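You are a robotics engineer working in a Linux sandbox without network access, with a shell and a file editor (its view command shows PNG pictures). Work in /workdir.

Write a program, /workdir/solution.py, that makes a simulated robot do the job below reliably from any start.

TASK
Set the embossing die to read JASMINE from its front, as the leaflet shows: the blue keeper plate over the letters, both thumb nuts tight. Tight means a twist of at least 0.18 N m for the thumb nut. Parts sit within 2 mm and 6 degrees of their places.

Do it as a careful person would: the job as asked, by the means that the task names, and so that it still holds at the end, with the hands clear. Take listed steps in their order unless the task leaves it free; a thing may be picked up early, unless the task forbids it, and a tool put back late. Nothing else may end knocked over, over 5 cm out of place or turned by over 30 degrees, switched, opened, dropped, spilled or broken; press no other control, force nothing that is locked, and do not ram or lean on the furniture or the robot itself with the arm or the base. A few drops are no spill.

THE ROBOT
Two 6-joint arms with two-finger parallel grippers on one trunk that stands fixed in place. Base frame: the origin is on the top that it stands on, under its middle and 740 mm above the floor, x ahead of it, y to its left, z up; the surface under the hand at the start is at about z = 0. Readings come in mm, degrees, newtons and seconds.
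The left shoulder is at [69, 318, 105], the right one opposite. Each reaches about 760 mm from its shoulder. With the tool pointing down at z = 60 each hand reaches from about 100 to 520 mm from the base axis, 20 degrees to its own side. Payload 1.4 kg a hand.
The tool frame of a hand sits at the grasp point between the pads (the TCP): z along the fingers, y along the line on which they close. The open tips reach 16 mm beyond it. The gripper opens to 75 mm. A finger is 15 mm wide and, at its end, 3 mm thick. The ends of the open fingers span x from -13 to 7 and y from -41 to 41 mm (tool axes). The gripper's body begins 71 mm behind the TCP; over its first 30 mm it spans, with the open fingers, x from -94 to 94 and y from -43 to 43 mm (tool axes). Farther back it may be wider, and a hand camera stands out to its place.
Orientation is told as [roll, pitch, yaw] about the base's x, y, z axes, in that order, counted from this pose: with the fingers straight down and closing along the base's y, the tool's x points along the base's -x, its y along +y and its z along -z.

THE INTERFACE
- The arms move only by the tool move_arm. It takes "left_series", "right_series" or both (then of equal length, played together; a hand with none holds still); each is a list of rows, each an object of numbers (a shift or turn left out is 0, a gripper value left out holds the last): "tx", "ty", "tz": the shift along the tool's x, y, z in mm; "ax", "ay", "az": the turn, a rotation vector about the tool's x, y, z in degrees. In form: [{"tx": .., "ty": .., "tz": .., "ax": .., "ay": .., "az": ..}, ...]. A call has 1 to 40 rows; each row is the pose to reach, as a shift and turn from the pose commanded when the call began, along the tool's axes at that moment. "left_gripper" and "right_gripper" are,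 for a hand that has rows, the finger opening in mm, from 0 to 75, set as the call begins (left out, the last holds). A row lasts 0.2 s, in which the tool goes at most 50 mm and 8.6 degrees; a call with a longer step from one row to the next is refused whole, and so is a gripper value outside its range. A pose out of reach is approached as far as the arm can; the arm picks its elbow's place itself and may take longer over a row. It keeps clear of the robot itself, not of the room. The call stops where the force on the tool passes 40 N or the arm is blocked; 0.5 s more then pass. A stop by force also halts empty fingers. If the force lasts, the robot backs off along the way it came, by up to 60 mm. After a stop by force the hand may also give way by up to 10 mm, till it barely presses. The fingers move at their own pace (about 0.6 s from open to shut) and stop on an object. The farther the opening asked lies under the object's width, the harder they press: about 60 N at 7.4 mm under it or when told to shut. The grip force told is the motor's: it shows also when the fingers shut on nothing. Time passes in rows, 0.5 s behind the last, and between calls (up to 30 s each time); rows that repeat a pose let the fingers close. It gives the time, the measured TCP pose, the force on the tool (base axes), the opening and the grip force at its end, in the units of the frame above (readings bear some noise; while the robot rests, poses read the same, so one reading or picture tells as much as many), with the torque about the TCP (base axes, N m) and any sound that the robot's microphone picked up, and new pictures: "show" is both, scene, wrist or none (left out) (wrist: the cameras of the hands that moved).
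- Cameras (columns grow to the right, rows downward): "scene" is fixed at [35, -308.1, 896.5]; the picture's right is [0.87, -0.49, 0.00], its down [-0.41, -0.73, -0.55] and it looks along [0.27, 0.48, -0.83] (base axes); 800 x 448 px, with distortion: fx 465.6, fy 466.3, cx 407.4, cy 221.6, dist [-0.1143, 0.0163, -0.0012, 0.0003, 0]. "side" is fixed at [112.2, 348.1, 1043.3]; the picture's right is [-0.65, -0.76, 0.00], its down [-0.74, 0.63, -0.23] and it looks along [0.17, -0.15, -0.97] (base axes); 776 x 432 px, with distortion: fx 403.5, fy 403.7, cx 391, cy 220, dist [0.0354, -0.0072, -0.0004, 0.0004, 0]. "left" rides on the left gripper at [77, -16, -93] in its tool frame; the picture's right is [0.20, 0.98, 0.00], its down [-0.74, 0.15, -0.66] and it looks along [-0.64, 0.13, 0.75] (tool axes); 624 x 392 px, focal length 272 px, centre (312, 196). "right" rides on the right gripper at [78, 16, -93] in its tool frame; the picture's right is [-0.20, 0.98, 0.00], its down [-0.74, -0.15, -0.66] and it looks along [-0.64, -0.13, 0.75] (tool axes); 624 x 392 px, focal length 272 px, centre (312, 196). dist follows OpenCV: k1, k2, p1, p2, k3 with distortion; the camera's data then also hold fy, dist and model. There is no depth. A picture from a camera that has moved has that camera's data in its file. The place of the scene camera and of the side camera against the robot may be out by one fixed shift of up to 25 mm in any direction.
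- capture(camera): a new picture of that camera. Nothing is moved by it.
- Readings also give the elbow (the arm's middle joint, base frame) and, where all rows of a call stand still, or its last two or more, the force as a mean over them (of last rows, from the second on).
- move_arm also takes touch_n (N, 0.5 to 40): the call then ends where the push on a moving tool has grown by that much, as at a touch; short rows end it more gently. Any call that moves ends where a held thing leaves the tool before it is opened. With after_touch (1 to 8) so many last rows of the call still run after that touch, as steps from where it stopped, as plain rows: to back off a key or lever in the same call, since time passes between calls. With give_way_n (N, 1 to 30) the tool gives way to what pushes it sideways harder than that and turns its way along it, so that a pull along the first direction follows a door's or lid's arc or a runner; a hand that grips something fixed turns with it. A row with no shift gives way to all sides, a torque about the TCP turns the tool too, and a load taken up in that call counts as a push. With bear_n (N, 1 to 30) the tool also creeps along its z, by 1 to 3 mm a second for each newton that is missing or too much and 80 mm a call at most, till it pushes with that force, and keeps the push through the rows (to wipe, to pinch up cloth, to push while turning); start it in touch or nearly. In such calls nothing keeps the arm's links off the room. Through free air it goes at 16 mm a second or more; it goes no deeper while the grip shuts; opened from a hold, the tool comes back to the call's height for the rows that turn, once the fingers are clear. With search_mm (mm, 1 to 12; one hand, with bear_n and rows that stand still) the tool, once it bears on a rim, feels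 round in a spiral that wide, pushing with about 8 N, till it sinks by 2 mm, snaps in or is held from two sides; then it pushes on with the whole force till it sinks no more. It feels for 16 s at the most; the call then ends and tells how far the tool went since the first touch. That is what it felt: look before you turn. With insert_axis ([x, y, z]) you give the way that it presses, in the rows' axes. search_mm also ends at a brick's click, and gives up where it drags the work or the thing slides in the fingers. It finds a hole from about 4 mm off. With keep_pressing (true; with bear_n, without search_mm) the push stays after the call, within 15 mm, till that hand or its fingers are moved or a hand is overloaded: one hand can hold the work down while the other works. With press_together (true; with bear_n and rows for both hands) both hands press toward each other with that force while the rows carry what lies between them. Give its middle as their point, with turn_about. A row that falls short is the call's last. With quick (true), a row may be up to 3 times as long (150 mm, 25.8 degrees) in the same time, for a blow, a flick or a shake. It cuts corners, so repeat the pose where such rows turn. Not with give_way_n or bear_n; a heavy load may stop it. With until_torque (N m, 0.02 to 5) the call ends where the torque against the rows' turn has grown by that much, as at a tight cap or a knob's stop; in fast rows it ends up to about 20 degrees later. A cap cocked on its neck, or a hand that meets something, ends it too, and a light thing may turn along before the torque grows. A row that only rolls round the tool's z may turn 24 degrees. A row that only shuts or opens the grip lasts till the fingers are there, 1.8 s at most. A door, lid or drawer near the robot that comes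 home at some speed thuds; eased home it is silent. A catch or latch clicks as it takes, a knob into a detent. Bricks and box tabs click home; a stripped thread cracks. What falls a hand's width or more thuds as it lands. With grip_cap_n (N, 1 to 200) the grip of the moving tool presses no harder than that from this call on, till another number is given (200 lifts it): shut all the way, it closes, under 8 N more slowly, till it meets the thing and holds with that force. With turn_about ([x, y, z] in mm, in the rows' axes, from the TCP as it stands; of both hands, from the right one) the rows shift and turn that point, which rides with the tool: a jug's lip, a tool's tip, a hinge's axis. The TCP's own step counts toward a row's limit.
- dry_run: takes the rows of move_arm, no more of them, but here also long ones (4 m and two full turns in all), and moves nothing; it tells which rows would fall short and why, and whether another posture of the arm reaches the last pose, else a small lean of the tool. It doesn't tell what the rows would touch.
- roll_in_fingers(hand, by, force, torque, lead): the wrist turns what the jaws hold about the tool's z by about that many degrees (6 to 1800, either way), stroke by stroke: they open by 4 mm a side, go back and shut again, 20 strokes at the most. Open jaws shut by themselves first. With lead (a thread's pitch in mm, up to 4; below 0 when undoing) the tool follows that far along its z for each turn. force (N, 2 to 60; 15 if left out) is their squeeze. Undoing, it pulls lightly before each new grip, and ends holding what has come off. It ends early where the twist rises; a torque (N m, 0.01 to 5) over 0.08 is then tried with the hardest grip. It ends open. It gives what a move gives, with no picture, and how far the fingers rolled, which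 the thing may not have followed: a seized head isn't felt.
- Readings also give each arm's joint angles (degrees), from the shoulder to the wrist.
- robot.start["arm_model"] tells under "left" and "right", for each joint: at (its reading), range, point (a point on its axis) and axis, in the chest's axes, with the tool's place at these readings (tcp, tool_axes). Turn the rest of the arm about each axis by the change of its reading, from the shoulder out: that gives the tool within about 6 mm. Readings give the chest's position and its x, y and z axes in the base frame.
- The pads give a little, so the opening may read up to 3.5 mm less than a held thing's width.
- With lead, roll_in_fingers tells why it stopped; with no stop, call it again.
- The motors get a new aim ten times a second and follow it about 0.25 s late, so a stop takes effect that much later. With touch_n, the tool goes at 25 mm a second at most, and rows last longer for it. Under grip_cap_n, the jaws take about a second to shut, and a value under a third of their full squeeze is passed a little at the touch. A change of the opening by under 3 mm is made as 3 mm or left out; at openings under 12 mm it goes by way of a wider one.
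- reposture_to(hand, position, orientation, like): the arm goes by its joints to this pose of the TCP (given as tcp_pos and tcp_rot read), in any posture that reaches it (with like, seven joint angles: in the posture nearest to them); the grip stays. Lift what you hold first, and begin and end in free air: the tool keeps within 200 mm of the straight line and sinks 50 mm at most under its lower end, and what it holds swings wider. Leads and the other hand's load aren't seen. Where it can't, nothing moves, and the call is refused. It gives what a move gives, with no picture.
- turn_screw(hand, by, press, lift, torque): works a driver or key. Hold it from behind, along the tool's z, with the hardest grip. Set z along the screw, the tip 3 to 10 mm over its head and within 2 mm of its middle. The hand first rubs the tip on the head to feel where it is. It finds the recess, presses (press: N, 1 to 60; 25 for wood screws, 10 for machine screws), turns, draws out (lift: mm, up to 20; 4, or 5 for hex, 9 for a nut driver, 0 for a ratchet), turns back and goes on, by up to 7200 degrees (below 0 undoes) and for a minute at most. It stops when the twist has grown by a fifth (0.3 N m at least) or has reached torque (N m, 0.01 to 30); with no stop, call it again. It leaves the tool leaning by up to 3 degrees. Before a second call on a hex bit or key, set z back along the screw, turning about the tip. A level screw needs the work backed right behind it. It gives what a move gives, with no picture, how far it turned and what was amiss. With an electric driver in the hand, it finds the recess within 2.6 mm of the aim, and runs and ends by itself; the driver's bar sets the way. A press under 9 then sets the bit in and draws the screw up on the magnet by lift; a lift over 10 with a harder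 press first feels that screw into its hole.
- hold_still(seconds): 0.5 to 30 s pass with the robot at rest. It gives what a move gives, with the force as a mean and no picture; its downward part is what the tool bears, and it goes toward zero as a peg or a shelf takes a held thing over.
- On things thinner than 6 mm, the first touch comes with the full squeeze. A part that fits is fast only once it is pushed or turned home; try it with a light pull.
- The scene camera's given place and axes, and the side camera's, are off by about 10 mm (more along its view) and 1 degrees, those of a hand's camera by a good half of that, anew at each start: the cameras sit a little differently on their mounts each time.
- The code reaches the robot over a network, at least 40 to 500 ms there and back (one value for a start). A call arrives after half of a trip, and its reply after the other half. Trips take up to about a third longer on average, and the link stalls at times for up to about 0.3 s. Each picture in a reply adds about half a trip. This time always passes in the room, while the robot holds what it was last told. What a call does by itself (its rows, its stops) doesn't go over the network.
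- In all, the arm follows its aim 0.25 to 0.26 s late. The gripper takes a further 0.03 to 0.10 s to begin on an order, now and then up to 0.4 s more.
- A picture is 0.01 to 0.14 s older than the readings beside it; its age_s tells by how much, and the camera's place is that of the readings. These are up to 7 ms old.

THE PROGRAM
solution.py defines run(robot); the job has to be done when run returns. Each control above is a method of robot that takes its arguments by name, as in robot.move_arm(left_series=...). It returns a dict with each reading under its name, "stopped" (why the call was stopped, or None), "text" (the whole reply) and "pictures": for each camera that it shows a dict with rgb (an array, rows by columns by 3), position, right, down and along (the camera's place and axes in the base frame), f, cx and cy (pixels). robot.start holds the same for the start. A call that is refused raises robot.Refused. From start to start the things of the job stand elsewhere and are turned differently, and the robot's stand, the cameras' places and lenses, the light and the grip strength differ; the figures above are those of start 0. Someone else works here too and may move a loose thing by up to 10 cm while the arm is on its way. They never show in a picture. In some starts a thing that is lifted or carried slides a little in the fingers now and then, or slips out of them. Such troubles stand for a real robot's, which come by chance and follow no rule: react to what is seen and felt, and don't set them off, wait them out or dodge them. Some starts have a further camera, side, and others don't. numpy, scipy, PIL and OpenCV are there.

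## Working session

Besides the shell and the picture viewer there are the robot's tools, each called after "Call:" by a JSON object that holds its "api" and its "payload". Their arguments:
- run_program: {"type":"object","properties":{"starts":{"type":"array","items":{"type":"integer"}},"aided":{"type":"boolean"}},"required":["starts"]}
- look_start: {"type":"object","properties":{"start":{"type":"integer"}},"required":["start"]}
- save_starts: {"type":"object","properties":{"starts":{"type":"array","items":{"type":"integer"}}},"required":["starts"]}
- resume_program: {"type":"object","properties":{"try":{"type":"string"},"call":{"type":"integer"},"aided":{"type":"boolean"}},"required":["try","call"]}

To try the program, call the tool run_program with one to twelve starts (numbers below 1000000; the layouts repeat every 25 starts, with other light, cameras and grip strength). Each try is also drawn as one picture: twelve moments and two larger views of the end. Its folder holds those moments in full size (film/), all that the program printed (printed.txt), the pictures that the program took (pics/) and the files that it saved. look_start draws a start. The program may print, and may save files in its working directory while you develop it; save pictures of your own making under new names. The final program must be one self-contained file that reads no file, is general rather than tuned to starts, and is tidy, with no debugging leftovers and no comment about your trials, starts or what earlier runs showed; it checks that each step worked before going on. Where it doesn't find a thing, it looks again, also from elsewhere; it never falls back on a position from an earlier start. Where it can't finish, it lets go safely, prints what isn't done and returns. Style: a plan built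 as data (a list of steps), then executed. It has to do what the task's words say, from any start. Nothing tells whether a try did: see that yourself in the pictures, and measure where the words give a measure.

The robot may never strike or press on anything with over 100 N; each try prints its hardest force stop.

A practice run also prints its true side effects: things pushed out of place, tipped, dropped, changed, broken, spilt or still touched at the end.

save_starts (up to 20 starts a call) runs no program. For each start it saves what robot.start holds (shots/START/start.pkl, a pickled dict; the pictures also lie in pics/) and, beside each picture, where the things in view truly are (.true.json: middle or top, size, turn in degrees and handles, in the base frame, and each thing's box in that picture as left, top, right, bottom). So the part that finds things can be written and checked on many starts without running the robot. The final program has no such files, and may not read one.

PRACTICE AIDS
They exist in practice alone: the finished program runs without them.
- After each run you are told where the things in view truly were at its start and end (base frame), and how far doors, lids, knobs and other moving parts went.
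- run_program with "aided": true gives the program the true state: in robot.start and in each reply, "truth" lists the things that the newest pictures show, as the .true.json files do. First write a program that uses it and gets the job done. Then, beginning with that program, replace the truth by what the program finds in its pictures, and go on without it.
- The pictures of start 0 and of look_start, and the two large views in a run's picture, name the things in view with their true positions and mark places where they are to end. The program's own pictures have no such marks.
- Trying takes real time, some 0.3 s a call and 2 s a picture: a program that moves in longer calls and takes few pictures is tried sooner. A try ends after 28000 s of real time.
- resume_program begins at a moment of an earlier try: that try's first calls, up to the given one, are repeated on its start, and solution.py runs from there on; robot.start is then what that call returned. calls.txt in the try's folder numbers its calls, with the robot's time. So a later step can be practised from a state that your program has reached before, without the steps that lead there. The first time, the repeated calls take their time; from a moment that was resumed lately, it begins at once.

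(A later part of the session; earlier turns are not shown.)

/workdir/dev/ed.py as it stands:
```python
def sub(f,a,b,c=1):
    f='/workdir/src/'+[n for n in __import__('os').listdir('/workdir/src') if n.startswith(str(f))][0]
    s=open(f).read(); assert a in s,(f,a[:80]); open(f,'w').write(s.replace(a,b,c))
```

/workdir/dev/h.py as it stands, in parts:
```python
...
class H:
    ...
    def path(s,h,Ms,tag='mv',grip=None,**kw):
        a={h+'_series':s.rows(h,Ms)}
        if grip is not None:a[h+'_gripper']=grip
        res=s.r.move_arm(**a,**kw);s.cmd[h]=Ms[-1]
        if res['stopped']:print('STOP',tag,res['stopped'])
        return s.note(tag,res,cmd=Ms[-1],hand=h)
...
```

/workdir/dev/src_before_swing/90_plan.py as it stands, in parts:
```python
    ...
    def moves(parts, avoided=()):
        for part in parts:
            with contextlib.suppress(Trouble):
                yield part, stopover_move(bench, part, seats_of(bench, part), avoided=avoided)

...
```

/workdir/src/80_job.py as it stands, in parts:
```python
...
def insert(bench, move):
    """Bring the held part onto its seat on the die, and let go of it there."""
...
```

```bash
cd /workdir; cat src/70_bench.py
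```

```text
# ---------------------------------------------------------------- finding out what lies where

WORD, SYMMETRIC = "JASMINE", "SINO"
REACHED = (np.array([330.0, 100.0]), (560, 620))  # the middle and the half size of the part of the bench that is searched
ALL_YAWS = {"die": np.arange(0, 180, 4), "tray": np.arange(0, 180, 4), "plate": np.arange(0, 180, 4), "nut": [0],
            "block": [0, 45, 90, 135]}


def levelled(where, level):
    return flat(*where[:2, 3], level, yaw_of(where))


def best_fit(view, shape, guesses, spread, reaches, hidden, noise):
    """The best fit from several level guesses, leaving out those that end up leaning."""
    fits = [fit([view], shape, guess, spread, reaches, hidden, noise) for guess in guesses]
    return max(fits, key=lambda found: (lean_of(found.pose) < 2 + 2.5 * spread[3], found.merit()))


def filled_die_shape(parts):
    """The shape of the die with these blocks, and perhaps the plate, on their seats."""
    blocks = [part for part in parts if part.kind == "block"]

    def shape(eye, view):
        samples = die_shape(eye, view)
        if len(parts) > len(blocks):
            samples = np.vstack([samples[~behind_boxes(samples[:, :3], eye, PLATE_BOXES, 0.7)], plate_shape(eye, view)])
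        for block in blocks:
            samples = samples[~Thing("block", block.seat).hides(samples[:, :3], eye)]
        return np.vstack([samples] + [placed(letter_edges(block.letter, eye - block.seat[:3, 3]), shifted(block.seat, UP))
                                      for block in blocks])
    return shape


class Bench:
    """The things on the bench and the arms that look for them."""

    def __init__(self, robot):
        self.robot, self.things = robot, [Thing("stand", pose())]
        self.hands = left, right = [Hand(robot, side, self.things) for side in SIDES]
        left.other, right.other = right, left
        self.calibration = Calibration(self.hands)
        self.views = {name: self.without_arms(View(picture))
                      for name, picture in robot.start["pictures"].items() if name not in SIDES}
        self.glimpses, self.faces = [], {}

    def all(self, kind):
        return [thing for thing in self.things if thing.kind == kind]

    def block(self, letter):
        return next((block for block in self.all("block") if block.letter == letter), None)

    @property
    def die(self):
        return self.all("die")[0]

    # -------- the fixed cameras

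    def without_arms(self, view):
        for hand in self.hands:
            centres, radii = hand.balls(hand.joints)
            centres = apply(inverse(view.camera), centres[0])
            for pixel, size in zip(view.pixels(centres), view.focal[0] * (radii + 8) / np.maximum(centres[:, 2], 100)):
                cv2.circle(view.clear, (int(pixel[0]), int(pixel[1])), int(size), 0, -1)
        return view

    def refresh_views(self):
        for hand in self.hands:
            hand.park()
        for name, view in self.views.items():
            self.views[name] = self.without_arms(View(self.robot.capture(camera=name)["pictures"][name], view.camera))

    def candidates(self, kind, count=1):
        """The likeliest places [(score, pose, camera)] of a kind of thing."""
        centre, span = np.r_[REACHED[0], LEVELS[kind][0]], REACHED[1]
        step = 2.5 if kind in ("nut", "block") else 5
        found = [(score, where, name) for name, view in self.views.items()
                 for score, where in search([view], PATTERNS[kind], centre, span, step, ALL_YAWS[kind], count)]
        return sorted(found, key=lambda candidate: -candidate[0])

    def find_leaflet(self, margin):
        """The leaflet stands facing the die."""
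        views = list(self.views.values())
        found = [search(views, PATTERNS["leaflet"], np.r_[REACHED[0], 0], REACHED[1], 8, yaw + np.arange(0, 30, 3))[0]
                 for yaw in range(0, 360, 30)]
        sights = [apply(inverse(where), self.die.pose[:3, 3]) for _, where in found]
        found = [candidate for candidate, (x, y, _) in zip(found, sights) if -y > 0.6 * abs(x) + 100]
        self.things[:] = [thing for thing in self.things if thing.kind != "leaflet"]
        if found:
            self.things.append(Thing("leaflet", max(found, key=lambda candidate: candidate[0])[1], margin))

    def survey(self):
        """A first, rough place for everything."""
        del self.things[1:]
        for kind in ("die", "tray", "plate"):
            found = self.candidates(kind)
            self.things.append(Thing(kind, found[0][1], 50))
            self.glimpses += [(self.things[-1], where, name) for _, where, name in found]
        self.find_leaflet(60)

    def correct_cameras(self):
        """Set the fixed cameras right by the things that a hand's camera has found since."""
        ends = np.array([(-110, 0, 0), (110, 0, 0)])
        for name, view in self.views.items():
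            pairs = [(apply(seen, ends * np.sign(seen[:3, 0] @ thing.pose[:3, 0])), apply(thing.pose, ends))
                     for thing, seen, camera in self.glimpses if camera == name and not thing.margin]
            pairs = [pair for pair in pairs if np.linalg.norm(pair[0] - pair[1], axis=1).max() < 90]
            if pairs:
                seen, true = np.concatenate(pairs, 1)
                pixels, told = view.project(seen), view.camera

                def misses(step):
                    return np.r_[(view.pixels(apply(inverse(moved(told, step)), true)) - pixels).ravel() / 2,
                                 step / (20, 20, 20, 1, 1, 1)]
                view.camera = moved(told, least_squares(misses, np.zeros(6), loss="soft_l1").x)
        self.glimpses = []

    # -------- the hands' cameras

    def hider(self, *seen):
        """A test for points that lie behind loose things other than those to be seen."""
        things = [thing for thing in self.things if thing.kind in WIDTHS and thing not in seen and not thing.margin]
        return lambda points, eye: np.any([np.zeros(len(points), bool)]
                                          + [thing.hides(points, eye) for thing in things], 0)

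    def level_of(self, kind, where):
        if kind in STANCES:
            return 4.0 * (self.all("tray")[0].distance(np.r_[where[:2, 3], 2]) <= 0)
        return min(LEVELS[kind], key=lambda z: abs(z - where[2, 3]))

    def learn(self, hand, thing, found):
        """Take a sighting in; gives the thing's pose as this hand has to reckon with it here."""
        seen = inverse(hand.tool) @ found.pose
        level = self.level_of(thing.kind, found.pose)
        self.calibration.add(hand, found, level, thing.kind == "die")
        thing.pose, thing.margin = levelled(hand.tool @ seen, level), 0
        if thing.kind == "plate" and level:
            self.things[:] = [other for other in self.things if other.kind != "rest"]
            self.things.append(Thing("rest", levelled(thing.pose, 0)))
        if thing.kind == "die":
            thing.pose = flat(*self.calibration.die[:2], DIE_TOP, self.calibration.die[2])
            for part in self.things:
                part.pose = part.pose if part.seat is None else thing.pose @ part.seat
        return hand.tool @ seen

    def see_die(self, hand, view):
        """The die's pose as this view shows it; the expected one if the view tells nothing."""
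        parts = [part for part in self.things if part.seat is not None and part.kind != "nut"]
        spread = hand.doubt * np.array([2, 2, 1.2, 0.4, 0.4, 0.4])
        starts = [((0, 0, 0), (10, 7, 5, 3.5, 2.5, 2))] + [(start, (4, 3, 2, 2)) for start in
                                                           ((0, 0, 0), (2, 0, 0), (-2, 0, 0), (0, 2, 0), (0, -2, 0))]
        found = max((fit([view], filled_die_shape(parts), self.die.pose, spread, reaches, self.hider(*parts), 1.0, start)
                     for start, reaches in starts), key=Fit.merit)
        return self.learn(hand, self.die, found) if found.share > 0.5 and found.count > 60 else self.die.pose

    def spot(self, hand, view, thing, near, span, turn=None):
        """The thing's pose if it shows within span of a place and within turn of its yaw, else None."""
        if thing.fallen:
            return self.spot_fallen(hand, view, thing, near, span)
        kind, doubt = thing.kind, hand.doubt
        pattern = PATTERNS[thing.letter or kind]
        yaws = ALL_YAWS[kind] if kind != "block" else np.arange(0, 360, 8)
        if turn is not None and kind != "nut":
            yaws = yaw_of(thing.pose) + np.arange(-turn, turn + 1, 3)
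        step = {"block": 0.7, "nut": 1.5}.get(kind, 2.5)
        others = [other.pose[:2, 3] for other in self.all(kind) if other is not thing and not other.margin]
        places = [(score, where) for level in LEVELS[kind] for score, where in search(
            [view], pattern, np.r_[near[:2], level], span, step, yaws, 1 if span < 30 else 3, 25)
            if score > (0.16 if kind == "tray" else 0.25) and all(norm(other - where[:2, 3]) > 14 for other in others)]
        if kind == "tray":
            if not places:
                return None
            thing.pose, thing.margin = places[0][1], 0
            return thing.pose
        if kind == "block":
            places = [place for place in places if self.reads_as(view, place[1], thing.letter)]
        guesses = [levelled(where, self.level_of(kind, where)) for _, where in places]
        if kind != "block" or thing.letter in SYMMETRIC:
            guesses = [where @ flat(0, 0, 0, 180 * (where[:3, 0] @ thing.pose[:3, 0] < 0)) for where in guesses]
        guesses += [thing.pose] * (kind == "die" and not thing.margin)
        if not guesses:
            return None
        if doubt > 2:
            guesses = [shifted(guess, z * UP) for guess in guesses for z in (-12, 0, 12)]
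        spread, noise = np.array([15, 15, 3 * doubt, doubt, doubt, 0.1 if kind == "nut" else 4]), 0.5
        if kind == "plate":
            spread, noise = 0.45 * spread, 1.5
        reaches = (6, 5, 3.5, 2.5, 2) if kind == "block" else (14, 10, 8, 7, 5, 3.5, 2.5, 2)
        found = best_fit(view, thing.shape(), guesses, spread, reaches, self.hider(thing), noise)
        if kind in ("die", "plate"):
            guesses = [found.pose @ pose((x, 0, 0)) for x in (-40, -20, -10, 0, 10, 20, 40)]
            found = best_fit(view, thing.shape(), guesses, spread, reaches[2:], self.hider(thing), noise)
        if found.share < 0.55 or found.count < (25 if kind in ("block", "nut") else 150):
            return None
        return self.learn(hand, thing, found)

    def spot_fallen(self, hand, view, thing, near, span):
        """The same for a part that may have fallen; it no longer counts as such if it stands as it should."""
        others = [other for other in self.things if other is not thing and not other.margin]
        for found in fit_fallen(view, thing, others, near, span, self.hider(thing)):
            level, lean = (0, 2.5) if thing.kind == "plate" else (self.level_of(thing.kind, found.pose), 9)
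            if lean_of(found.pose) > lean or abs(found.pose[2, 3] - level) > 5:
                thing.pose, thing.margin, thing.fallen = nearest_twin(thing, found.pose), 0, True
                return thing.pose
            was_fallen, thing.fallen = thing.fallen, False
            where = self.spot(hand, view, thing, found.pose[:3, 3], 10)
            if where is not None:
                return where
            thing.fallen = was_fallen
        return None

    def see_again(self, hand, thing, where):
        """The pose of a thing that was just seen, now from close by; None if it is gone."""
        view, spread = hand.look(), np.array([1.2, 1.2, 1.2, 0.6, 0.6, 0.1 if thing.kind == "nut" else 1])
        starts = grid([0], (0, -2.5, 2.5), 0) if thing.kind == "plate" else np.outer((0, -4, 4, -8, 8), UP)
        if thing.fallen:
            spread = np.array([3, 3, 2, 2, 2, 2])
            starts = grid(*[(0, -3.5, 3.5, -7, 7)] * 2, 0) @ where[:3, :3]
        found = max((fit([view], thing.shape(), where, spread, (8, 6, 5, 3.5, 2.5, 2)[2 * thing.fallen:],
                         self.hider(thing), 1.0, start) for start in starts), key=Fit.merit)
        return found.pose if found.share > 0.33 and norm(gap(where, found.pose)[:3]) < 11 else None

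    @staticmethod
    def letter_scores(view, where, turns=(0, 180)):
        """For each letter: how well it shows at a place, and its best pose there."""
        yaws = np.add.outer(yaw_of(where) + np.array(turns), (-3, 0, 3)).ravel()
        return {letter: search([view], PATTERNS[letter], where[:3, 3], 4, 0.6, yaws)[0] for letter in STROKES}

    def reads_as(self, view, where, letter, turns=(0, 90, 180, 270)):
        """Seen aslant, the walls of a raised letter fatten it, so a fatter one may score a little higher."""
        scores = {name: score for name, (score, _) in self.letter_scores(view, where, turns).items()}
        return scores[letter] > max(0.25, max(scores.values()) - 0.08)

    def read_tray(self):
        """Find the blocks in the tray, and tell which is which."""
        tray, slots = self.all("tray")[0], []
        self.seek(tray)
        unseen = patch(108, 36, 33, step=12)
        for x in (-65, 65, 0):
            wanted = apply(tray.pose, unseen[np.abs(unseen[:, 0] - x) < (70 if x else 110)])
            hand, view = self.look_at(wanted.mean(0), (150, 190, 240), wanted) if len(wanted) > 3 else (None, None)
            if hand is None:
                continue
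            points = apply(tray.pose, unseen)
            unseen = unseen[(view.looks("clear", points) < 0.5) | (np.linalg.norm(points - view.camera[:3, 3], axis=1) > 270)]
            for score, where in search([view], PATTERNS["block"], tray.pose[:3, 3] + 4 * UP, 160, 1.5,
                                       [yaw_of(tray.pose)], 16, 24):
                if score > 0.3 and self.level_of("block", where):
                    slots.append(self.letter_scores(view, where))
        slots.sort(key=lambda slot: -max(score for score, _ in slot.values()))
        places = np.array([max(slot.values(), key=lambda found: found[0])[1][:2, 3] for slot in slots])
        slots = [slot for k, slot in enumerate(slots) if (np.linalg.norm(places[:k] - places[k], axis=1) > 18).all()]
        gone = [block.letter for block in self.all("block") if block.seat is not None or block.pose[2, 3] < 1]
        letters = [letter for letter in STROKES if letter not in gone]
        scores = np.array([[slot[letter][0] for letter in letters] for slot in slots]).reshape(-1, len(letters))
        found = {letters[j]: slots[i][letters[j]][1] for i, j in zip(*linear_sum_assignment(-scores ** 3))
                 if scores[i, j] > 0.25}
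        upright = sum(where[:3, 0] for letter, where in found.items() if letter not in SYMMETRIC)
        for letter in letters:
            if letter in found or letter in WORD:
                if self.block(letter) is None:
                    self.things.append(Thing("block", shifted(tray.pose, 4 * UP), letter=letter))
                block = self.block(letter)
                block.pose, block.margin = found.get(letter, block.pose), 0 if letter in found else 1
                if letter in SYMMETRIC and np.dot(block.pose[:3, 0], upright).sum() < 0:
                    block.pose = block.pose @ flat(0, 0, 0, 180)

    def look_at(self, point, distances, wanted=()):
        """Bring the best placed hand's camera before a point, with many of the wanted points in view;
        gives the hand and its view."""
        options = []
        for hand in self.hands:
            tools, costs = vantages(hand, point, distances)
            if len(tools) and not hand.load:
                costs = costs - (4 * hand.sees(tools, wanted) if len(wanted) else 0) + 0.3 * hand.parked + hand.doubt / 3
                options += zip(costs, itertools.repeat(hand), tools)
        for _, hand, tool in sorted(options, key=lambda option: option[0])[:30:6]:
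            with contextlib.suppress(Unreachable):
                return hand, hand.look_from(tool)
        return None, None

    def leads(self, thing, places, unseen):
        """Where to look for a thing: where it was, round there, where the fixed cameras suggest, then ever farther."""
        last = thing.pose[:3, 3].copy()
        yield last
        for turn in range(22):
            if turn == 2 * thing.fallen and thing.kind != "block":
                self.refresh_views()
                known = [other.pose[:2, 3] for other in self.all(thing.kind) if other is not thing and not other.margin]
                yield from [where[:3, 3] for _, where, _ in self.candidates(thing.kind, 3 + len(known))
                            if all(norm(place - where[:2, 3]) > 25 for place in known)][:4]
            nearest = np.argmin(np.linalg.norm(places - last, axis=1) + 1e4 * ~unseen)
            unseen[nearest] = False
            yield places[nearest]

    def seek(self, thing):
        distances = {"block": (150, 190, 240), "nut": (150, 200, 260, 320, 400)}.get(thing.kind, (250, 300, 350, 420))
        places = grid(range(-120, 820, 25), range(-480, 760, 25), 12)
        unseen = self.all("stand")[0].distance(places) > 0
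        for turn, lead in enumerate(self.leads(thing, places, unseen)):
            near = unseen & (np.linalg.norm(places - lead, axis=1) < 95)
            wanted = places[near] if turn or thing.fallen else apply(thing.pose, corners_of(SOLIDS[thing.kind]))
            hand, view = self.look_at(np.r_[lead[:2], 25], distances, wanted)
            if hand is None:
                unseen &= ~near
                continue
            if self.spot(hand, view, thing, lead, 150) is not None:
                return hand
            if thing.kind in STANCES and not thing.fallen and self.spot_fallen(hand, view, thing, lead, 150) is not None:
                return hand
            shown = np.min([view.looks("clear", places + step) for step in grid((-12, 12), (-12, 12), 0)], 0) > 0.5
            unseen &= ~shown | self.die.hides(places, view.camera[:3, 3]) | (np.abs(places - lead).max(1) > 140)
        raise Trouble(f"the {thing} is nowhere to be seen")

    def find_again(self, thing):
        """A thing is not where it was; a block may have gone along with its tray."""
        thing.margin = 1
        if thing.kind == "block" and thing.pose[2, 3] > 1 and not thing.fallen:
            self.read_tray()

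    def calibrate(self, hand):
        """Look at the die from postures far apart, which tells the arm's errors."""
        been = []
        for k in range(9):
            spots = [(0, (250, 300, 350))] if len(been) < 2 else [(x, (180, 220, 260)) for x in (-40, 40)]
            tools = np.concatenate([vantages(hand, apply(self.die.pose, (x, 0, 0)), away, 0.45)[0] for x, away in spots])
            if len(been) == 6 or not len(tools):
                break
            shares = hand.sees(tools, apply(self.die.pose, patch(135, 30, 0, step=15)))
            tools = tools[shares >= min(0.88, shares.max() - 0.1)]
            apart = np.linalg.norm((hand.aim(tools)[:, None] - np.reshape(been, (-1, 6))) * (1, 1, 1, 1, 1, 0.5), axis=2)
            order = np.argsort(-apart.min(1, initial=1e3), kind="stable")
            try:
                view = hand.look_from(tools[order[5 * (k - len(been)) % len(order)]])
            except Unreachable:
                continue
            where = self.spot(hand, view, self.die, self.die.pose[:3, 3], 28 if len(been) > 2 else 70, 9)
            if where is not None:
                been.append(hand.joints)
                self.note_faces(view, inverse(hand.tool @ hand.mount) @ where)
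                hand.doubt = (3, 3, 2, 1.5, 1, 1)[len(been) - 1]

    def note_faces(self, view, die):
        """Note how red the middle of each long face of the die looks; die is its pose in the camera's axes."""
        eye = inverse(die)[:3, 3]
        for side in (-1, 1):
            if side * eye[1] - DIE_HALF[1] > 0.2 * norm(eye):
                label = np.array([(x, side * DIE_HALF[1], z) for x in range(-20, 21, 2) for z in range(-17, -6, 2)])
                pixels = view.pixels(apply(die, label))
                if view.sample(view.clear, pixels).mean() > 0.6:
                    self.faces[side] = max(self.faces.get(side, 0), view.sample(view.map("red"), pixels).mean())

    def find_front(self):
        """The front is the long face with the red label."""
        for side in (-1, 1):
            if side not in self.faces and max(self.faces.values(), default=0) < 0.1:
                hand, view = self.look_at(apply(self.die.pose, (0, side * 90, 20)), (160, 210))
                if hand:
                    self.note_faces(view, inverse(view.camera) @ self.die.pose)
        if not self.faces:
            raise Trouble("the front of the die cannot be seen")
        return max((-1, 1), key=lambda side: self.faces.get(side, 0.1))

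    def free_spots(self, thing):
        """Level poses on the bare bench top where a thing can be set down, and how much room it has there."""
        places = grid(range(-60, 720, 30), range(-400, 660, 30), 0)
        spots = flat(places[:, :1], places[:, 1:2], 0, np.arange(0, 360, 30) + 0 * places[:, :1]).reshape(-1, 4, 4)
        balls = thing.balls()
        centres = apply(spots, balls[:, :3]) + 60 * UP
        others = [Thing(other.kind, shifted(other.pose, 60 * UP), other.margin)
                  for other in self.things if other is not thing]
        around = apply(spots, np.vstack([balls[::3, :3] * (1, 1, 0) + step for step in grid((-22, 22), (-22, 22), 0)]))
        bare = np.max([view.looks("table", around) for view in self.views.values()], 0)
        room = clearance(centres, balls[:, 3], others) * (bare.mean(1) > 0.7)
        return spots[room > 24], room[room > 24]
```

```bash
cd /workdir; cp -r src dev/src_before_detour; cd dev; (timeout 550 python3 t18.py 6 11 4 19 22 23 > /tmp/a_before.txt 2>&1 &) ; sleep 5; cd ..; python3 - <<'E'
import sys;sys.path.insert(0,'dev')
from ed import sub
sub('80','DETOUR = 7.0  # a single grasp that costs more is given up for two','DETOUR = {"block": 4.0, "plate": 7.0, "nut": 7.0}  # a single grasp that costs more may be given up for two')
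sub('80','if moves[0].cost > DETOUR:','if moves[0].cost > DETOUR[thing.kind]:')
sub('90','.cost >= DETOUR]','.cost >= DETOUR[part.kind]]')
E
grep -n DETOUR src/*; cd dev; timeout 550 python3 t18.py 6 11 4 19 22 23; echo; cat /tmp/a_before.txt
```

```text
src/80_job.py:3:DETOUR = {"block": 4.0, "plate": 7.0, "nut": 7.0}  # a single grasp that costs more may be given up for two
src/80_job.py:107:    if moves[0].cost > DETOUR[thing.kind]:
src/90_plan.py:40:    far = [part for part in loose if direct_move(bench, part, seats_of(bench, part)).cost >= DETOUR[part.kind]]
6 | El30:2.9 Nl38:3.9@450,500> Nl8:1.8 Il16:2.0 Ml30:3.1 Sl8:1.8 Al8:1.9 Jl8:1.7 pll0:1.8 nul0:1.7 [l235/0] nul0:1.7 [l245/0] 20s
11 | El30:2.9 Nl38:4.0@420,530> Nl8:1.8 Il16:2.0 Ml30:3.0 Sl8:1.8 Al8:2.0 Jl8:1.7 pll0:1.8 nul0:1.7 [l235/0] nul0:1.7 [l245/0] 18s
4 | Jl8:1.8 Al16:2.1 Sl8:2.0 Ml38:3.9@480,410> Ml8:1.9 Il16:2.2 Nl44:4.3@480,410> Nl8:1.9 El35:3.8@480,410> El8:1.9 pll0:1.9 nul0:1.8 [l235/0] nul0:1.8 [l240/0] 22s
19 | El30:3.9 Nl42:4.4@450,440> Nl8:1.7 Il16:2.1 Ml38:3.9@450,440> Ml8:1.7 Sl8:1.9 Al16:2.0 Jl8:1.8 pll0:1.8 nul0:1.7 [l235/0] nul0:1.7 [l245/0] 21s
22 | El24:2.4 Nl30:3.4 Il16:2.0 Ml30:3.0 Sl8:1.8 Al8:1.8 Jl8:1.7 pll0:1.8 nul0:1.7 [l240/0] nul0:1.8 [l240/0] 20s
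23 | El30:3.1 Nl40:4.3@480,410> Nl8:1.8 Il16:2.1 Ml35:3.8@450,410> Ml8:1.7 Sl8:1.9 Al16:2.0 Jl8:1.8 pll0:1.9 nul0:1.7 [l235/0] nul0:1.7 [l240/0] 18s

6 | Jl8:1.7 Al8:2.0 Sl8:1.9 Ml30:3.0 Il16:2.1 Nl38:5.9 El30:3.0 pll0:1.8 nul0:1.7 [l235/0] nul0:1.7 [l245/0] 19s
11 | Jl8:1.7 Al8:2.1 Sl8:1.9 Ml30:3.0 Il16:2.1 Nl38:5.9 El30:3.0 pll0:1.8 nul0:1.7 [l235/0] nul0:1.7 [l245/0] 17s
4 | Jl8:1.8 Al16:2.1 Sl8:2.0 Ml35:4.6 Il16:2.2 Nl44:4.3@480,410> Nl8:1.9 El35:4.5 pll0:1.9 nul0:1.8 [l235/0] nul0:1.8 [l240/0] 18s
19 | El30:3.9 Nl42:4.4@450,440> Nl8:1.7 Il16:2.1 Ml35:4.8 Sl8:1.9 Al16:2.0 Jl8:1.8 pll0:1.8 nul0:1.7 [l235/0] nul0:1.7 [l245/0] 19s
22 | El24:2.4 Nl30:3.4 Il16:2.0 Ml30:3.0 Sl8:1.8 Al8:1.8 Jl8:1.7 pll0:1.8 nul0:1.7 [l240/0] nul0:1.8 [l240/0] 20s
23 | El30:3.1 Nl40:4.3@480,410> Nl8:1.8 Il16:2.1 Ml35:4.7 Sl8:1.9 Al16:2.0 Jl8:1.8 pll0:1.9 nul0:1.7 [l235/0] nul0:1.7 [l240/0] 20s
```

```bash
cd /workdir; cat dev/t67.py; cat dev/t66.py | head -40; ls runs | tail -30
```

```text
from t23 import *
import sys,re
np.set_printoptions(precision=1,suppress=True,linewidth=200)
for f in sorted(glob.glob('/workdir/runs/'+sys.argv[1]+'_*/views.pkl')):
  run=f.split('/')[-2];V=views(run);txt=open(f'/workdir/runs/{run}/out.txt').read();out=[]
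  for m in re.finditer(r'move letter (\w) \w+ cost \S+ tilt (\d+) final\n((?:(?!move).*\n)*?)\[(\d+)\|\d+s\] held',txt):
    L,tilt,n=m[1],int(m[2]),int(m[4]);v=V[n];tool=v.camera@inverse(v.mount);turn=np.kron(np.eye(2),tool[:3,:3]);sh=Thing('block',pose(),letter=L).shape(held=True)
    def refit(hold,spread,reaches,noise=1.5):return fit([v],sh,tool@hold,turn@np.diag(np.array(spread)**-2.)@turn.T,reaches,noise=noise)
    def loose(hold):return max((refit(pose((x,0,z))@hold,(5,.3,5,.3,1,.3),(8,6,5,3.5,2.5,2)) for x in(0,-5,5) for z in (0,5)),key=Fit.merit)
    hold=max((inverse(pinch(y,tilt,0.22*tilt-3.4,14.5+0.03*tilt)) for y in(0,180)),key=lambda h:loose(h).merit())
    a=refit(hold,(.6,.3,.6,.3,1,.3),(4,3,2));b=loose(hold);d=apply(inverse(b.pose)@tool,TIP)-apply(inverse(a.pose)@tool,TIP);d[0]*=np.sign(hold[2,0]*np.sin(np.radians(tilt))+1e-9) 
    tries=len(re.findall(r'work_in (\w)',txt[m.end():].split('=====')[0].split('move')[0]))
    if b.share>a.share+.1 or tries>1:out.append(f'{L}{tilt} {a.share:.2f}/{a.count} {b.share:.2f}/{b.count} {d[[0,2]]} t{tries}')
  print(run,' | '.join(out))
# loose refit of held blocks: where is the tip in the block's frame?
from t23 import *
import sys,re
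np.set_printoptions(precision=1,suppress=True,linewidth=200)
run=sys.argv[1];V=views(run);txt=open(f'/workdir/runs/{run}/out.txt').read()
for m in re.finditer(r'move letter (\w) \w+ cost \S+ tilt (\d+) final\n((?:(?!move).*\n)*?)\[(\d+)\|\d+s\] held',txt):
    L,tilt,n=m[1],int(m[2]),int(m[4]);v=V[n];tool=v.camera@inverse(v.mount);turn=np.kron(np.eye(2),tool[:3,:3]);best=[]
    for yaw in (0,180):
        g=pinch(yaw,tilt,0.22*tilt-3.4,14.5+0.03*tilt);sh=Thing('block',pose(),letter=L).shape(held=True)
        for x in(0,-4,4):
          for z in(0,4,-4):
            f=fit([v],sh,tool@pose((x,0,z))@inverse(g),turn@np.diag(np.array((6,.3,6,.3,1,.3))**-2.)@turn.T,(6,5,3.5,2.5,2,2),noise=1.);best.append((f.merit(),yaw,f,g))
    _,yaw,f,g=max(best,key=lambda b:b[0])
    tries=re.findall(r'work_in (\w)\w+ \[ *\S+ +\S+ +(\S+)',txt[m.end():].split('=====')[0])
    print(L,tilt,n,f'{f.share:.2f}/{f.count}','tip in block',(apply(inverse(f.pose)@tool,TIP))*(1-2*(yaw>0),1,1),'planned',apply(g,TIP)*(1-2*(yaw>0),1,1),' '.join(t[1] for t in tries))
036_start47
038_start47
039_start47
040_start47
041_start35
042_start39
043_start52
043_start59
044_start26
044_start41
044_start52
044_start55
044_start58
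044_start69
045_start0
046_start26
046_start35
046_start41
046_start47
047_start31
047_start32
047_start38
047_start41
047_start42
048_start31
049_start31
049_start36
049_start37
049_start40
049_start43
```

```bash
cd /workdir/dev; timeout 500 python3 t67.py '04[79]'; grep -n "def merit" -A4 ../src/32_edges.py
```

```text
047_start31 E35 0.28/21 0.70/62 [6.5 4.6] t13 | E8 0.75/47 0.85/53 [ 1.4 -1.7] t1 | M35 0.26/22 0.60/59 [3.1 5.4] t1
047_start32 E38 0.63/47 0.80/60 [ 1.7 -0.8] t1 | J24 0.34/20 0.71/32 [-1.9 -2.8] t1
047_start38 E8 0.57/33 0.75/43 [ 0.4 -0.6] t1 | N16 0.65/46 0.77/55 [ 1.2 -1.1] t1 | I8 0.79/41 0.94/47 [ 0.9 -1. ] t1 | S8 0.61/35 0.74/42 [ 1.4 -1.7] t1 | A8 0.59/35 0.75/43 [ 1.4 -1.9] t1
047_start41 E8 0.68/39 0.79/44 [ 0.7 -1.2] t1 | N8 0.49/33 0.79/48 [ 0.5 -1.2] t1 | M8 0.39/28 0.70/52 [-1.7  3. ] t1
047_start42 E35 0.58/42 0.81/59 [ 1.5 -0.8] t1 | I30 0.23/15 0.66/35 [-0.4 -2. ] t2 | S24 0.72/46 0.71/45 [ 0.2 -0.2] t2 | A24 0.45/30 0.61/38 [-0.5 -1.2] t1 | J16 0.51/26 0.72/36 [-0.2 -0.3] t1
049_start31 E35 0.34/26 0.73/55 [ 4.  -2.1] t6 | N8 0.46/32 0.67/43 [-1.1 -0.6] t1 | I16 0.69/37 0.83/45 [ 0.7 -0.6] t1 | M35 0.35/30 0.72/65 [ 7.6 -1.3] t12
049_start36 J8 0.34/16 0.86/37 [-0.2 -0.8] t1 | S8 0.37/19 0.68/32 [ 0.8 -2.3] t1 | N38 0.53/42 0.67/55 [ 2.4 -0.3] t13 | E30 0.08/5 0.58/44 [2.1 1.8] t2
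049_start37 E35 0.22/16 0.64/36 [ 1.3 -2.3] t1 | S24 0.77/55 0.82/58 [ 0.9 -0.6] t2 | A24 0.49/33 0.67/40 [ 0.8 -0.6] t1
049_start40 E35 0.58/39 0.75/49 [ 1.2 -0.7] t1 | I24 0.33/18 0.72/46 [1.9 1.8] t1 | M24 0.38/26 0.57/39 [ 0.8 -0.9] t1
049_start43 E0 0.69/36 0.89/47 [-1.3 -1.3] t1 | N8 0.49/31 0.70/44 [ 1.2 -1.6] t1
99:    def merit(self):
100-        return self.count * (2 - 1 / max(self.share, 0.05)) if self.count else -np.inf
101-
102-
103-def fit(views, shape, guess, spread, reaches=(7, 5, 3.5, 2.5, 2), hidden=None, noise=0.5, start=(0, 0, 0)):
```

```bash
cd /workdir; python3 - <<'E'
import sys;sys.path.insert(0,'dev')
from ed import sub
sub('80','SLIDES = [(x, z, 0) for x in (0, -5, 5) for z in (0, 5)] + [(0, 0, -10), (0, 0, 10)]  # shifts and pitch in the fingers\n',
'''# Where a part may have got to between the pads (two shifts and a pitch), and how freely a fit may move it from there.
SLIDES = ([((x, z, 0), (5, 0.3, 5, 0.3, 1, 0.3)) for x in (0, -5, 5) for z in (0, 5)]
          + [((0, 0, pitch), (2, 0.3, 2, 0.3, 6, 0.3)) for pitch in (0, -10, 10)])
''')
sub('80','''                      (2, 0.3, 2, 0.3, 6, 0.3), (8, 6, 5, 3.5, 2.5, 2))
                for x, z, pitch in SLIDES), key=Fit.merit)''','''                      spread, (8, 6, 5, 3.5, 2.5, 2)) for (x, z, pitch), spread in SLIDES), key=Fit.merit)''')
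E
cat src/50_hand.py
```

```text
# ---------------------------------------------------------------- one arm and its hand

# What is wrong with an arm's readings: six joint offsets, six sags, six plays,
# an offset of the tool, and a shift of the base.
ERROR_MEAN = np.r_[np.zeros(12), -0.2, np.zeros(14)]
ERROR_SPREAD = np.array([1.5, 1.5, 2, 3.5, 3, 2.5, 0.01, 0.6, 0.6, 0.8, 0.8, 0.4,
                         0.15, 0.1, 0.1, 0.1, 0.15, 0.15, 1.2, 1.2, 1.5, 0.5, 0.5, 0.5, 5, 5, 0.5])
LAG = np.array([0.2, 0.7, 0.5, 0.45, 0.3, 0.4])  # how far friction keeps the joints behind their command
TREMOR = np.array([0.3, 0.7, -0.7, 0.55, 0.4, 0.5])  # a shake of the joints that just overcomes it
STIFFNESS = np.array([80, 80, 80, 10, 10, 10]) * np.radians(1000)  # N mm a degree
STRETCHED = 60.0  # with the elbow bent less than this, the arm swings for long after a move
WEIGHTS = {"block": 0.4, "nut": 0.7, "plate": 1.85}


class Trouble(Exception):
    """A step did not go as it should."""


class Unreachable(Trouble):
    """An arm cannot get to a pose."""


def levers(side, joints, point=(0, 0, 0)):
    """The torque on each joint from a unit weight at a point of the tool."""
    links = link_poses(side, joints)
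    return np.stack([(apply(link, axis) - link[..., :3, 3]) * np.cross(UP, apply(links[-1], point) - link[..., :3, 3])
                     for link, axis in zip(links, joint_layout(side)[1])], -2).sum(-1)


def joint_errors(side, joints, errors, push=0.0):
    return errors[..., :6] + errors[..., 6:12] * levers(side, joints) / 300 + errors[..., 12:18] * push


def true_tool(side, joints, errors, push=0.0):
    tool = link_poses(side, joints + joint_errors(side, joints, errors, push))[-1] @ nudge(errors[..., 18:24])
    return shifted(tool, errors[..., 24:])


def camera_of(picture):
    return pose(picture["position"], Rotation.from_matrix(
        np.array([picture[k] for k in ("right", "down", "along")]).T).as_matrix())


class Hand:
    """Moves an arm in true poses, and keeps track of its readings, its command and what it holds."""

    def __init__(self, robot, side, things):
        self.robot, self.side, self.things = robot, side, things
        self.other, self.load = None, None
        self.hold, self.source = None, None  # the load's pose in the tool's frame, and where it was taken from
        self.parked, self.doubt = False, 4.0  # doubt: by how many degrees the tool may be misread
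        self.shyness = 0.0  # grows whenever the robot finds that the hand comes too close to its body
        self.trail, self.dice = [], np.random.default_rng(0)  # the last waypoints, and a source of new ones
        self.errors, self.command, self.anchored = ERROR_MEAN, None, False
        self.note(robot.start)
        self.command = self.reading
        self.mount = self.told_mount = inverse(self.reading) @ camera_of(robot.start["pictures"][side])
        self.goal, self.open_view = self.tool, View(robot.start["pictures"][side])
        mask_fingers(self.open_view, self.mount, 75)

    def note(self, reply):
        def told(name):
            return reply[f"{self.side}_{name}"]
        self.reply, self.width, self.force = reply, told("gripper_width"), np.array(told("wrist_force"))
        self.torque = np.array(told("wrist_torque"))
        axes = Rotation.from_euler("xyz", told("tcp_rot"), degrees=True).as_matrix() @ TOOL_DOWN
        self.reading = pose(told("tcp_pos"), axes)
        self.joints = solve_joints(self.side, self.reading)
        if not np.isfinite(self.joints).all():
            self.joints = np.delete(np.array(told("joint angles"), float), 2)
        self.push = np.zeros(6) if self.command is None else np.nan_to_num(
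            np.tanh((solve_joints(self.side, self.command) - self.joints) / 0.3))

    @property
    def tool(self):
        return true_tool(self.side, self.joints, self.errors, self.push)

    @property
    def base(self):
        return joint_layout(self.side)[0][0]

    def aim(self, tool):
        """The joint readings at which the tool truly has this pose."""
        joints = solve_joints(self.side, shifted(tool, -self.errors[24:]) @ inverse(nudge(self.errors[18:24])))
        return joints - joint_errors(self.side, joints - self.errors[:6], self.errors)

    # -------- what is possible

    def balls(self, joints, opening=None, loaded=True):
        load = self.load if loaded else None
        extra = [np.c_[apply(self.hold, load.balls()[:, :3]), load.balls()[:, 3]]] if load else []
        joints = np.atleast_2d(joints)
        return arm_balls(link_poses(self.side, joints + self.errors[:6]), true_tool(self.side, joints, self.errors),
                         self.width if opening is None else opening, extra)

    def room(self, joints, opening=None, ignore=(), alone=False, wary=0.0):
        """How far the arm keeps from everything, in each of these postures; alone leaves out the other arm and the load."""
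        centres, radii = self.other.balls(self.other.joints)
        others = None if alone else (centres[0][radii > 18], radii[radii > 18] + 25)
        things = [thing for thing in self.things if thing not in (self.load, self.other.load, *ignore)]
        balls = self.balls(joints, opening, not alone)
        return np.minimum(clearance(*balls, things, others, wary), own_clearance(*balls) - self.shyness - wary)

    def sees(self, tools, points):
        """For each pose of the tool: the share of the points that its camera has in view past the open fingers."""
        pixels = self.open_view.pixels(apply(inverse(tools @ self.mount), points))
        return View.sample(self.open_view.clear, pixels).mean(1)

    @staticmethod
    def leeway(joints, elbow=19):
        """How many degrees each posture keeps from the ends of the joints' ranges and from a straight elbow."""
        limits = JOINT_LIMITS.copy()
        limits[2, 0], limits[4] = elbow, limits[4] + (8, -8)
        return np.nan_to_num(np.minimum(joints - limits[:, 0], limits[:, 1] - joints).min(-1), nan=-99)

    def eased(self, tool, slack=0.0):
        """The pose or, to bring it within reach, one that leans a little or lies up to slack mm nearer."""
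        outward = rot((0, 0, np.degrees(np.arctan2(*(tool[:2, 3] - self.base[:2])[::-1]))))[:, 0]
        back, lean, _ = grid(np.linspace(0, slack, 7), (0, 3, -3, 6, -6, 10, -10), 0).T
        tools = moved(tool, np.c_[np.outer(-back, outward), np.outer(lean, np.cross(outward, UP))])
        return tools[np.argmin(back / 5 + np.abs(lean) + 20 * np.maximum(2 - self.leeway(self.aim(tools)), 0))]

    def way_to(self, goal):
        """Postures that lead from the present one to the goal without coming close to anything."""
        ends = np.array([self.joints, goal])
        tools, rooms = true_tool(self.side, ends, self.errors), self.room(ends)

        def roomy(postures, wanted):
            away = np.linalg.norm(true_tool(self.side, postures, self.errors)[:, None, :3, 3] - tools[:, :3, 3], axis=-1)
            return self.room(postures) >= np.minimum((rooms - 1.5 + wanted * away / 180).min(1), wanted)

        def passable(a, b, wanted=22):
            return all(roomy(between(a, b, step), wanted).all() for step in (7, 1.2))

        if passable(*ends):
            return ends
        nodes = list(self.trail)
        for tool, joints in zip(tools, ends):
            inward = (self.base - tool[:3, 3]) * (1, 1, 0)
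            steps = [up * UP + back * inward / norm(inward) for up in (30, 70, 140, 230) for back in (0, 60, 140)]
            steps += [shift + 30 * UP for shift in grid((-70, 0, 70), (-70, 0, 70), 0)]
            nodes += list(self.aim(shifted(tool, steps)))
            nodes += [(joints[0], *bend, 90, joints[5])
                      for bend in ((-25, 135, 60), (-10, 90, 70), (15, 55, 70), (-15, 65, 65), (-30, 70, 45))]
        for wanted, count, least in ((22, 60, (-35, 45, 0)), (9, 80, (-45, 25, -20)), (4, 200, (-60, 20, -60))):
            nodes = np.vstack([nodes, self.dice.uniform((ends[:, 0].min() - 25, *least, 60, -90),
                                                        (ends[:, 0].max() + 25, 45, 145, 85, 120, 90), (count, 6))])
            nodes = nodes[self.leeway(nodes) > 2]
            way = shortest_way(np.vstack([ends[0], nodes[roomy(nodes, wanted)], goal]),
                               functools.partial(passable, wanted=wanted), 5 * count)
            if way is not None:
                self.trail = [*self.trail[-8:], *way[1:-1]]
                return way
        raise Unreachable(f"the {self.side} arm finds no free way")

    # -------- moving

    def play(self, poses, opening=None, may_stop=False, **options):
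        """Run rows through these poses, which are given as the arm reads them."""
        self.anchor()
        if opening is not None:
            options[f"{self.side}_gripper"] = float(opening)
        ends = np.concatenate([self.command[None], poses])
        parts = (np.linalg.norm(gap(ends[:-1], ends[1:]).reshape(-1, 2, 3), axis=2) / (48, 8.3)).max(1) // 1 + 1
        poses = [moved(a, gap(a, b) * (k + 1) / n) for a, b, n in zip(ends, ends[1:], parts) for k in range(int(n))]
        for first in range(0, len(poses), 40):
            part = np.array(poses[first:first + 40])
            steps = inverse(self.command) @ part
            rows = [dict(zip(("tx", "ty", "tz", "ax", "ay", "az"), row))
                    for row in np.c_[steps[:, :3, 3], rot_vector(steps)].tolist()]
            reply = self.robot.move_arm(**{f"{self.side}_series": rows}, **options)
            self.command = part[-1]
            self.note(reply)
            if reply["stopped"] or "out of reach" in reply["text"]:
                self.anchored = False
                self.shyness = min(24.0, self.shyness + 6 * ("would meet" in reply["text"]))
                if reply["stopped"] and "blocked" not in reply["stopped"] and not may_stop:
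                    raise Trouble(f"the {self.side} arm was stopped: {reply['stopped']}")
                if norm(gap(self.reading, poses[-1])[:3]) > 16 and not may_stop:
                    raise Unreachable(f"the {self.side} arm falls short")
                return reply["stopped"]
        return None

    def anchor(self):
        """After a call that fell short: command the pose that is read, so that the command is known again."""
        if not self.anchored:
            angles = Rotation.from_matrix(self.reading[:3, :3] @ TOOL_DOWN).as_euler("xyz", degrees=True)
            self.command = self.reading
            with contextlib.suppress(self.robot.Refused):
                self.note(self.robot.reposture_to(hand=self.side, position=self.reading[:3, 3].tolist(),
                                                  orientation=angles.tolist(), like=self.reply[f"{self.side}_joint angles"]))
                self.anchored = True

    def drive(self, postures, press=0.0, **options):
        """One row for each posture, commanded so that the soft joints bear the load and press down with press."""
        if self.load:
            postures = postures - WEIGHTS[self.load.kind] * levers(self.side, postures, self.hold[:3, 3]) / STIFFNESS
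        postures = postures + press * levers(self.side, postures, TIP) / STIFFNESS
        return self.play(link_poses(self.side, postures)[-1], **options)

    def follow(self, postures, step=30.0, **options):
        """Move through postures, with rows of at most step mm that start and end gently and lead the friction."""
        postures = np.vstack([between(a, b, 0.5)[:-1] for a, b in zip(postures, postures[1:])] + [postures[-1]])
        poses = link_poses(self.side, postures)[-1]
        gaps = gap(poses[:-1], poses[1:])
        length = np.r_[0, np.cumsum(np.maximum.reduce([
            np.linalg.norm(gaps[:, :3], axis=1) / step, np.linalg.norm(gaps[:, 3:], axis=1) / 7,
            np.abs(np.diff(postures, axis=0)).max(1) / 8]))]
        speeds = np.convolve(np.ones(int(length[-1]) + 1), np.ones(5 if postures[:, 2].min() < STRETCHED else 2))
        marks = np.r_[0, np.cumsum(speeds)] * length[-1] / speeds.sum()
        rows = np.stack([np.interp(marks, length, postures[:, k]) for k in range(6)], 1)
        leads = itertools.accumulate(np.diff(rows, axis=0), lambda lead, change: np.clip(lead + 4 * change, -LAG, LAG),
                                     initial=np.zeros(6))
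        return self.drive(rows[1:] + np.array(list(leads))[1:], **options)

    def travel(self, tool, parking=False, **options):
        """Move the tool to a pose by a free way, with the other arm parked."""
        goal = self.aim(tool)
        if self.leeway(goal) < 0:
            raise Unreachable(f"the {self.side} arm cannot reach that far")
        if not parking:
            self.other.park()
        self.goal, self.parked = tool, False
        for tolerance in (2.5, 5, 5):
            way = self.way_to(goal)
            with contextlib.suppress(Unreachable):
                self.follow(way, 25.0 if self.load else 40.0, **options)
            if np.abs(self.joints - goal).max() < tolerance:
                return
            self.anchored = False
        raise Unreachable(f"the {self.side} arm falls short")

    def park(self):
        """Draw the arm back to its own side."""
        if not self.parked:
            postures = np.array([(-swing, -18, 108, 65, 90, 0) for swing in (50, 70, 90, 110)], float)
            best = postures[np.argmax(self.room(postures, 75, alone=True))]
            self.travel(true_tool(self.side, best, self.errors), parking=True)
            self.parked = True

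    def line(self, start, end, count):
        postures = self.aim(moved(start, np.linspace(0, 1, count + 1)[:, None] * gap(start, end)))
        if self.leeway(postures[1:], elbow=15).min() < -1.5:
            raise Unreachable(f"the {self.side} arm cannot reach that far")
        return np.where(np.isfinite(postures), postures, self.joints)

    def glide(self, tool, step=10.0, **options):
        """Move the tool in a straight line."""
        postures = self.line(self.tool, tool, int(norm(gap(self.tool, tool)) / 8) + 1)
        self.goal = tool
        return self.follow(postures, step, **options)

    def rise(self, height, step=8.0, **options):
        self.glide(self.eased(shifted(self.tool, height * UP)), step, **options)

    def settle(self, tool, within=1.0, height=1.5, tries=4):
        """Bring the tool to a pose close by: a dying tremor shakes off the joints' friction."""
        tremor = np.r_[np.linspace(2.4, 0.7, 11) * (-1) ** np.arange(11), 0][:, None] * TREMOR
        aim = tool
        for attempt in range(tries):
            miss = gap(self.tool, tool)
            if norm(miss[:2]) < within and abs(miss[2]) < height and norm(miss[3:]) < within:
                break
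            aim = moved(aim, 0.8 * miss) if attempt else aim
            self.drive(self.line(self.tool, aim, 1)[-1] + tremor)
        self.goal = tool

    def grip(self, opening, **options):
        self.anchor()
        self.play([self.command] * 2, opening, **options)

    def look(self):
        """A view from the hand's camera, taken at rest."""
        self.anchor()
        if self.joints[2] < STRETCHED:
            self.play([self.command] * 6)
        for _ in range(4):
            before = self.reading
            self.play([self.command], show="wrist")
            if norm(gap(before, self.reading)[:3]) < 1.5:
                break
        view = View(self.reply["pictures"][self.side], self.tool @ self.mount)
        view.opening = self.width
        mask_fingers(view, self.mount, self.width)
        return view

    def look_from(self, tool):
        self.travel(tool, opening=75)
        if self.mount is self.told_mount:
            self.learn_mount()
        return self.look()

    def learn_mount(self):
        """Find the camera's place on the tool, from the fingers nearly shut and open."""
        views = []
        for opening in (16, 75):
            self.grip(opening)
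            views.insert(0, self.look())
            views[0].clear[:] = 1
        mount, share = find_mount(views, self.told_mount)
        self.mount = mount if share > 0.4 else self.told_mount.copy()


class Calibration:
    """Learns the arms' errors from sightings of things that lie level at a known height, and of the fixed die."""

    def __init__(self, hands):
        self.hands, self.sightings, self.die = hands, [], None

    def add(self, hand, found, height, is_die=False):
        if sum(s[0] is hand and s[3] == is_die and norm(s[1] - hand.joints) < 6 for s in self.sightings) >= 2:
            return
        lever = np.eye(6)
        lever[:3, 3:] = np.radians(np.cross(np.eye(3), found.pose[:3, 3] - hand.tool[:3, 3]).T)
        spread = 6 * np.linalg.inv(found.information + np.eye(6) / 400) \
            + lever @ np.diag(np.array([0.5, 0.5, 0.6, 0.2, 0.2, 0.2]) ** 2) @ lever.T
        if not is_die:
            spread += np.diag([1e6, 1e6, 0, 0, 0, 1e6])
        elif self.die is None:
            self.die = np.r_[found.pose[:2, 3], yaw_of(found.pose)]
        self.sightings.append((hand, hand.joints, hand.push, is_die, inverse(hand.tool) @ found.pose,
                               flat(*found.pose[:2, 3], height, yaw_of(found.pose)),
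                               np.linalg.inv(np.linalg.cholesky(spread))))
        self.solve()

    def turn_die(self):
        """The die turns out to stand the other way round."""
        half_turn = flat(0, 0, 0, 180)
        self.die[2] += 180
        self.sightings = [(*s[:4], s[4] @ half_turn, s[5] @ half_turn, s[6]) for s in self.sightings]

    def misses(self, errors, dies):
        result = []
        for k, hand in enumerate(self.hands):
            own = [s[1:] for s in self.sightings if s[0] is hand]
            if own:
                joints, push, is_die, seen, level, weight = map(np.array, zip(*own))
                seen = true_tool(hand.side, joints, errors[:, k, None], push) @ seen
                result.append((weight @ gap(np.where(is_die[:, None, None], dies, level), seen)[..., None])[..., 0])
        return np.concatenate(result, 1)

    def solve(self):
        state = np.r_[self.hands[0].errors, self.hands[1].errors, np.zeros(3) if self.die is None else self.die]
        mean, prior = np.r_[ERROR_MEAN, ERROR_MEAN, state[-3:]], np.r_[ERROR_SPREAD, ERROR_SPREAD, [1e3] * 3] ** -2.0
        for turn in range(4):
            states = state + np.vstack([0 * state, 0.01 * np.eye(len(state))])
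            misses = self.misses(states[:, :-3].reshape(len(states), 2, -1),
                                 flat(states[:, -3], states[:, -2], DIE_TOP, states[:, -1])[:, None])
            trust = np.repeat(1 / (1 + (misses[0] ** 2).sum(1) / (12 if turn else 400)), 6)
            slopes = (misses[1:] - misses[0]).reshape(len(state), -1) * 100
            state = state + np.linalg.solve((slopes * trust) @ slopes.T + np.diag(prior),
                                            prior * (mean - state) - slopes @ (trust * misses[0].ravel()))
        self.hands[0].errors, self.hands[1].errors = state[:-3].reshape(2, -1)
        self.die = None if self.die is None else state[-3:]
```

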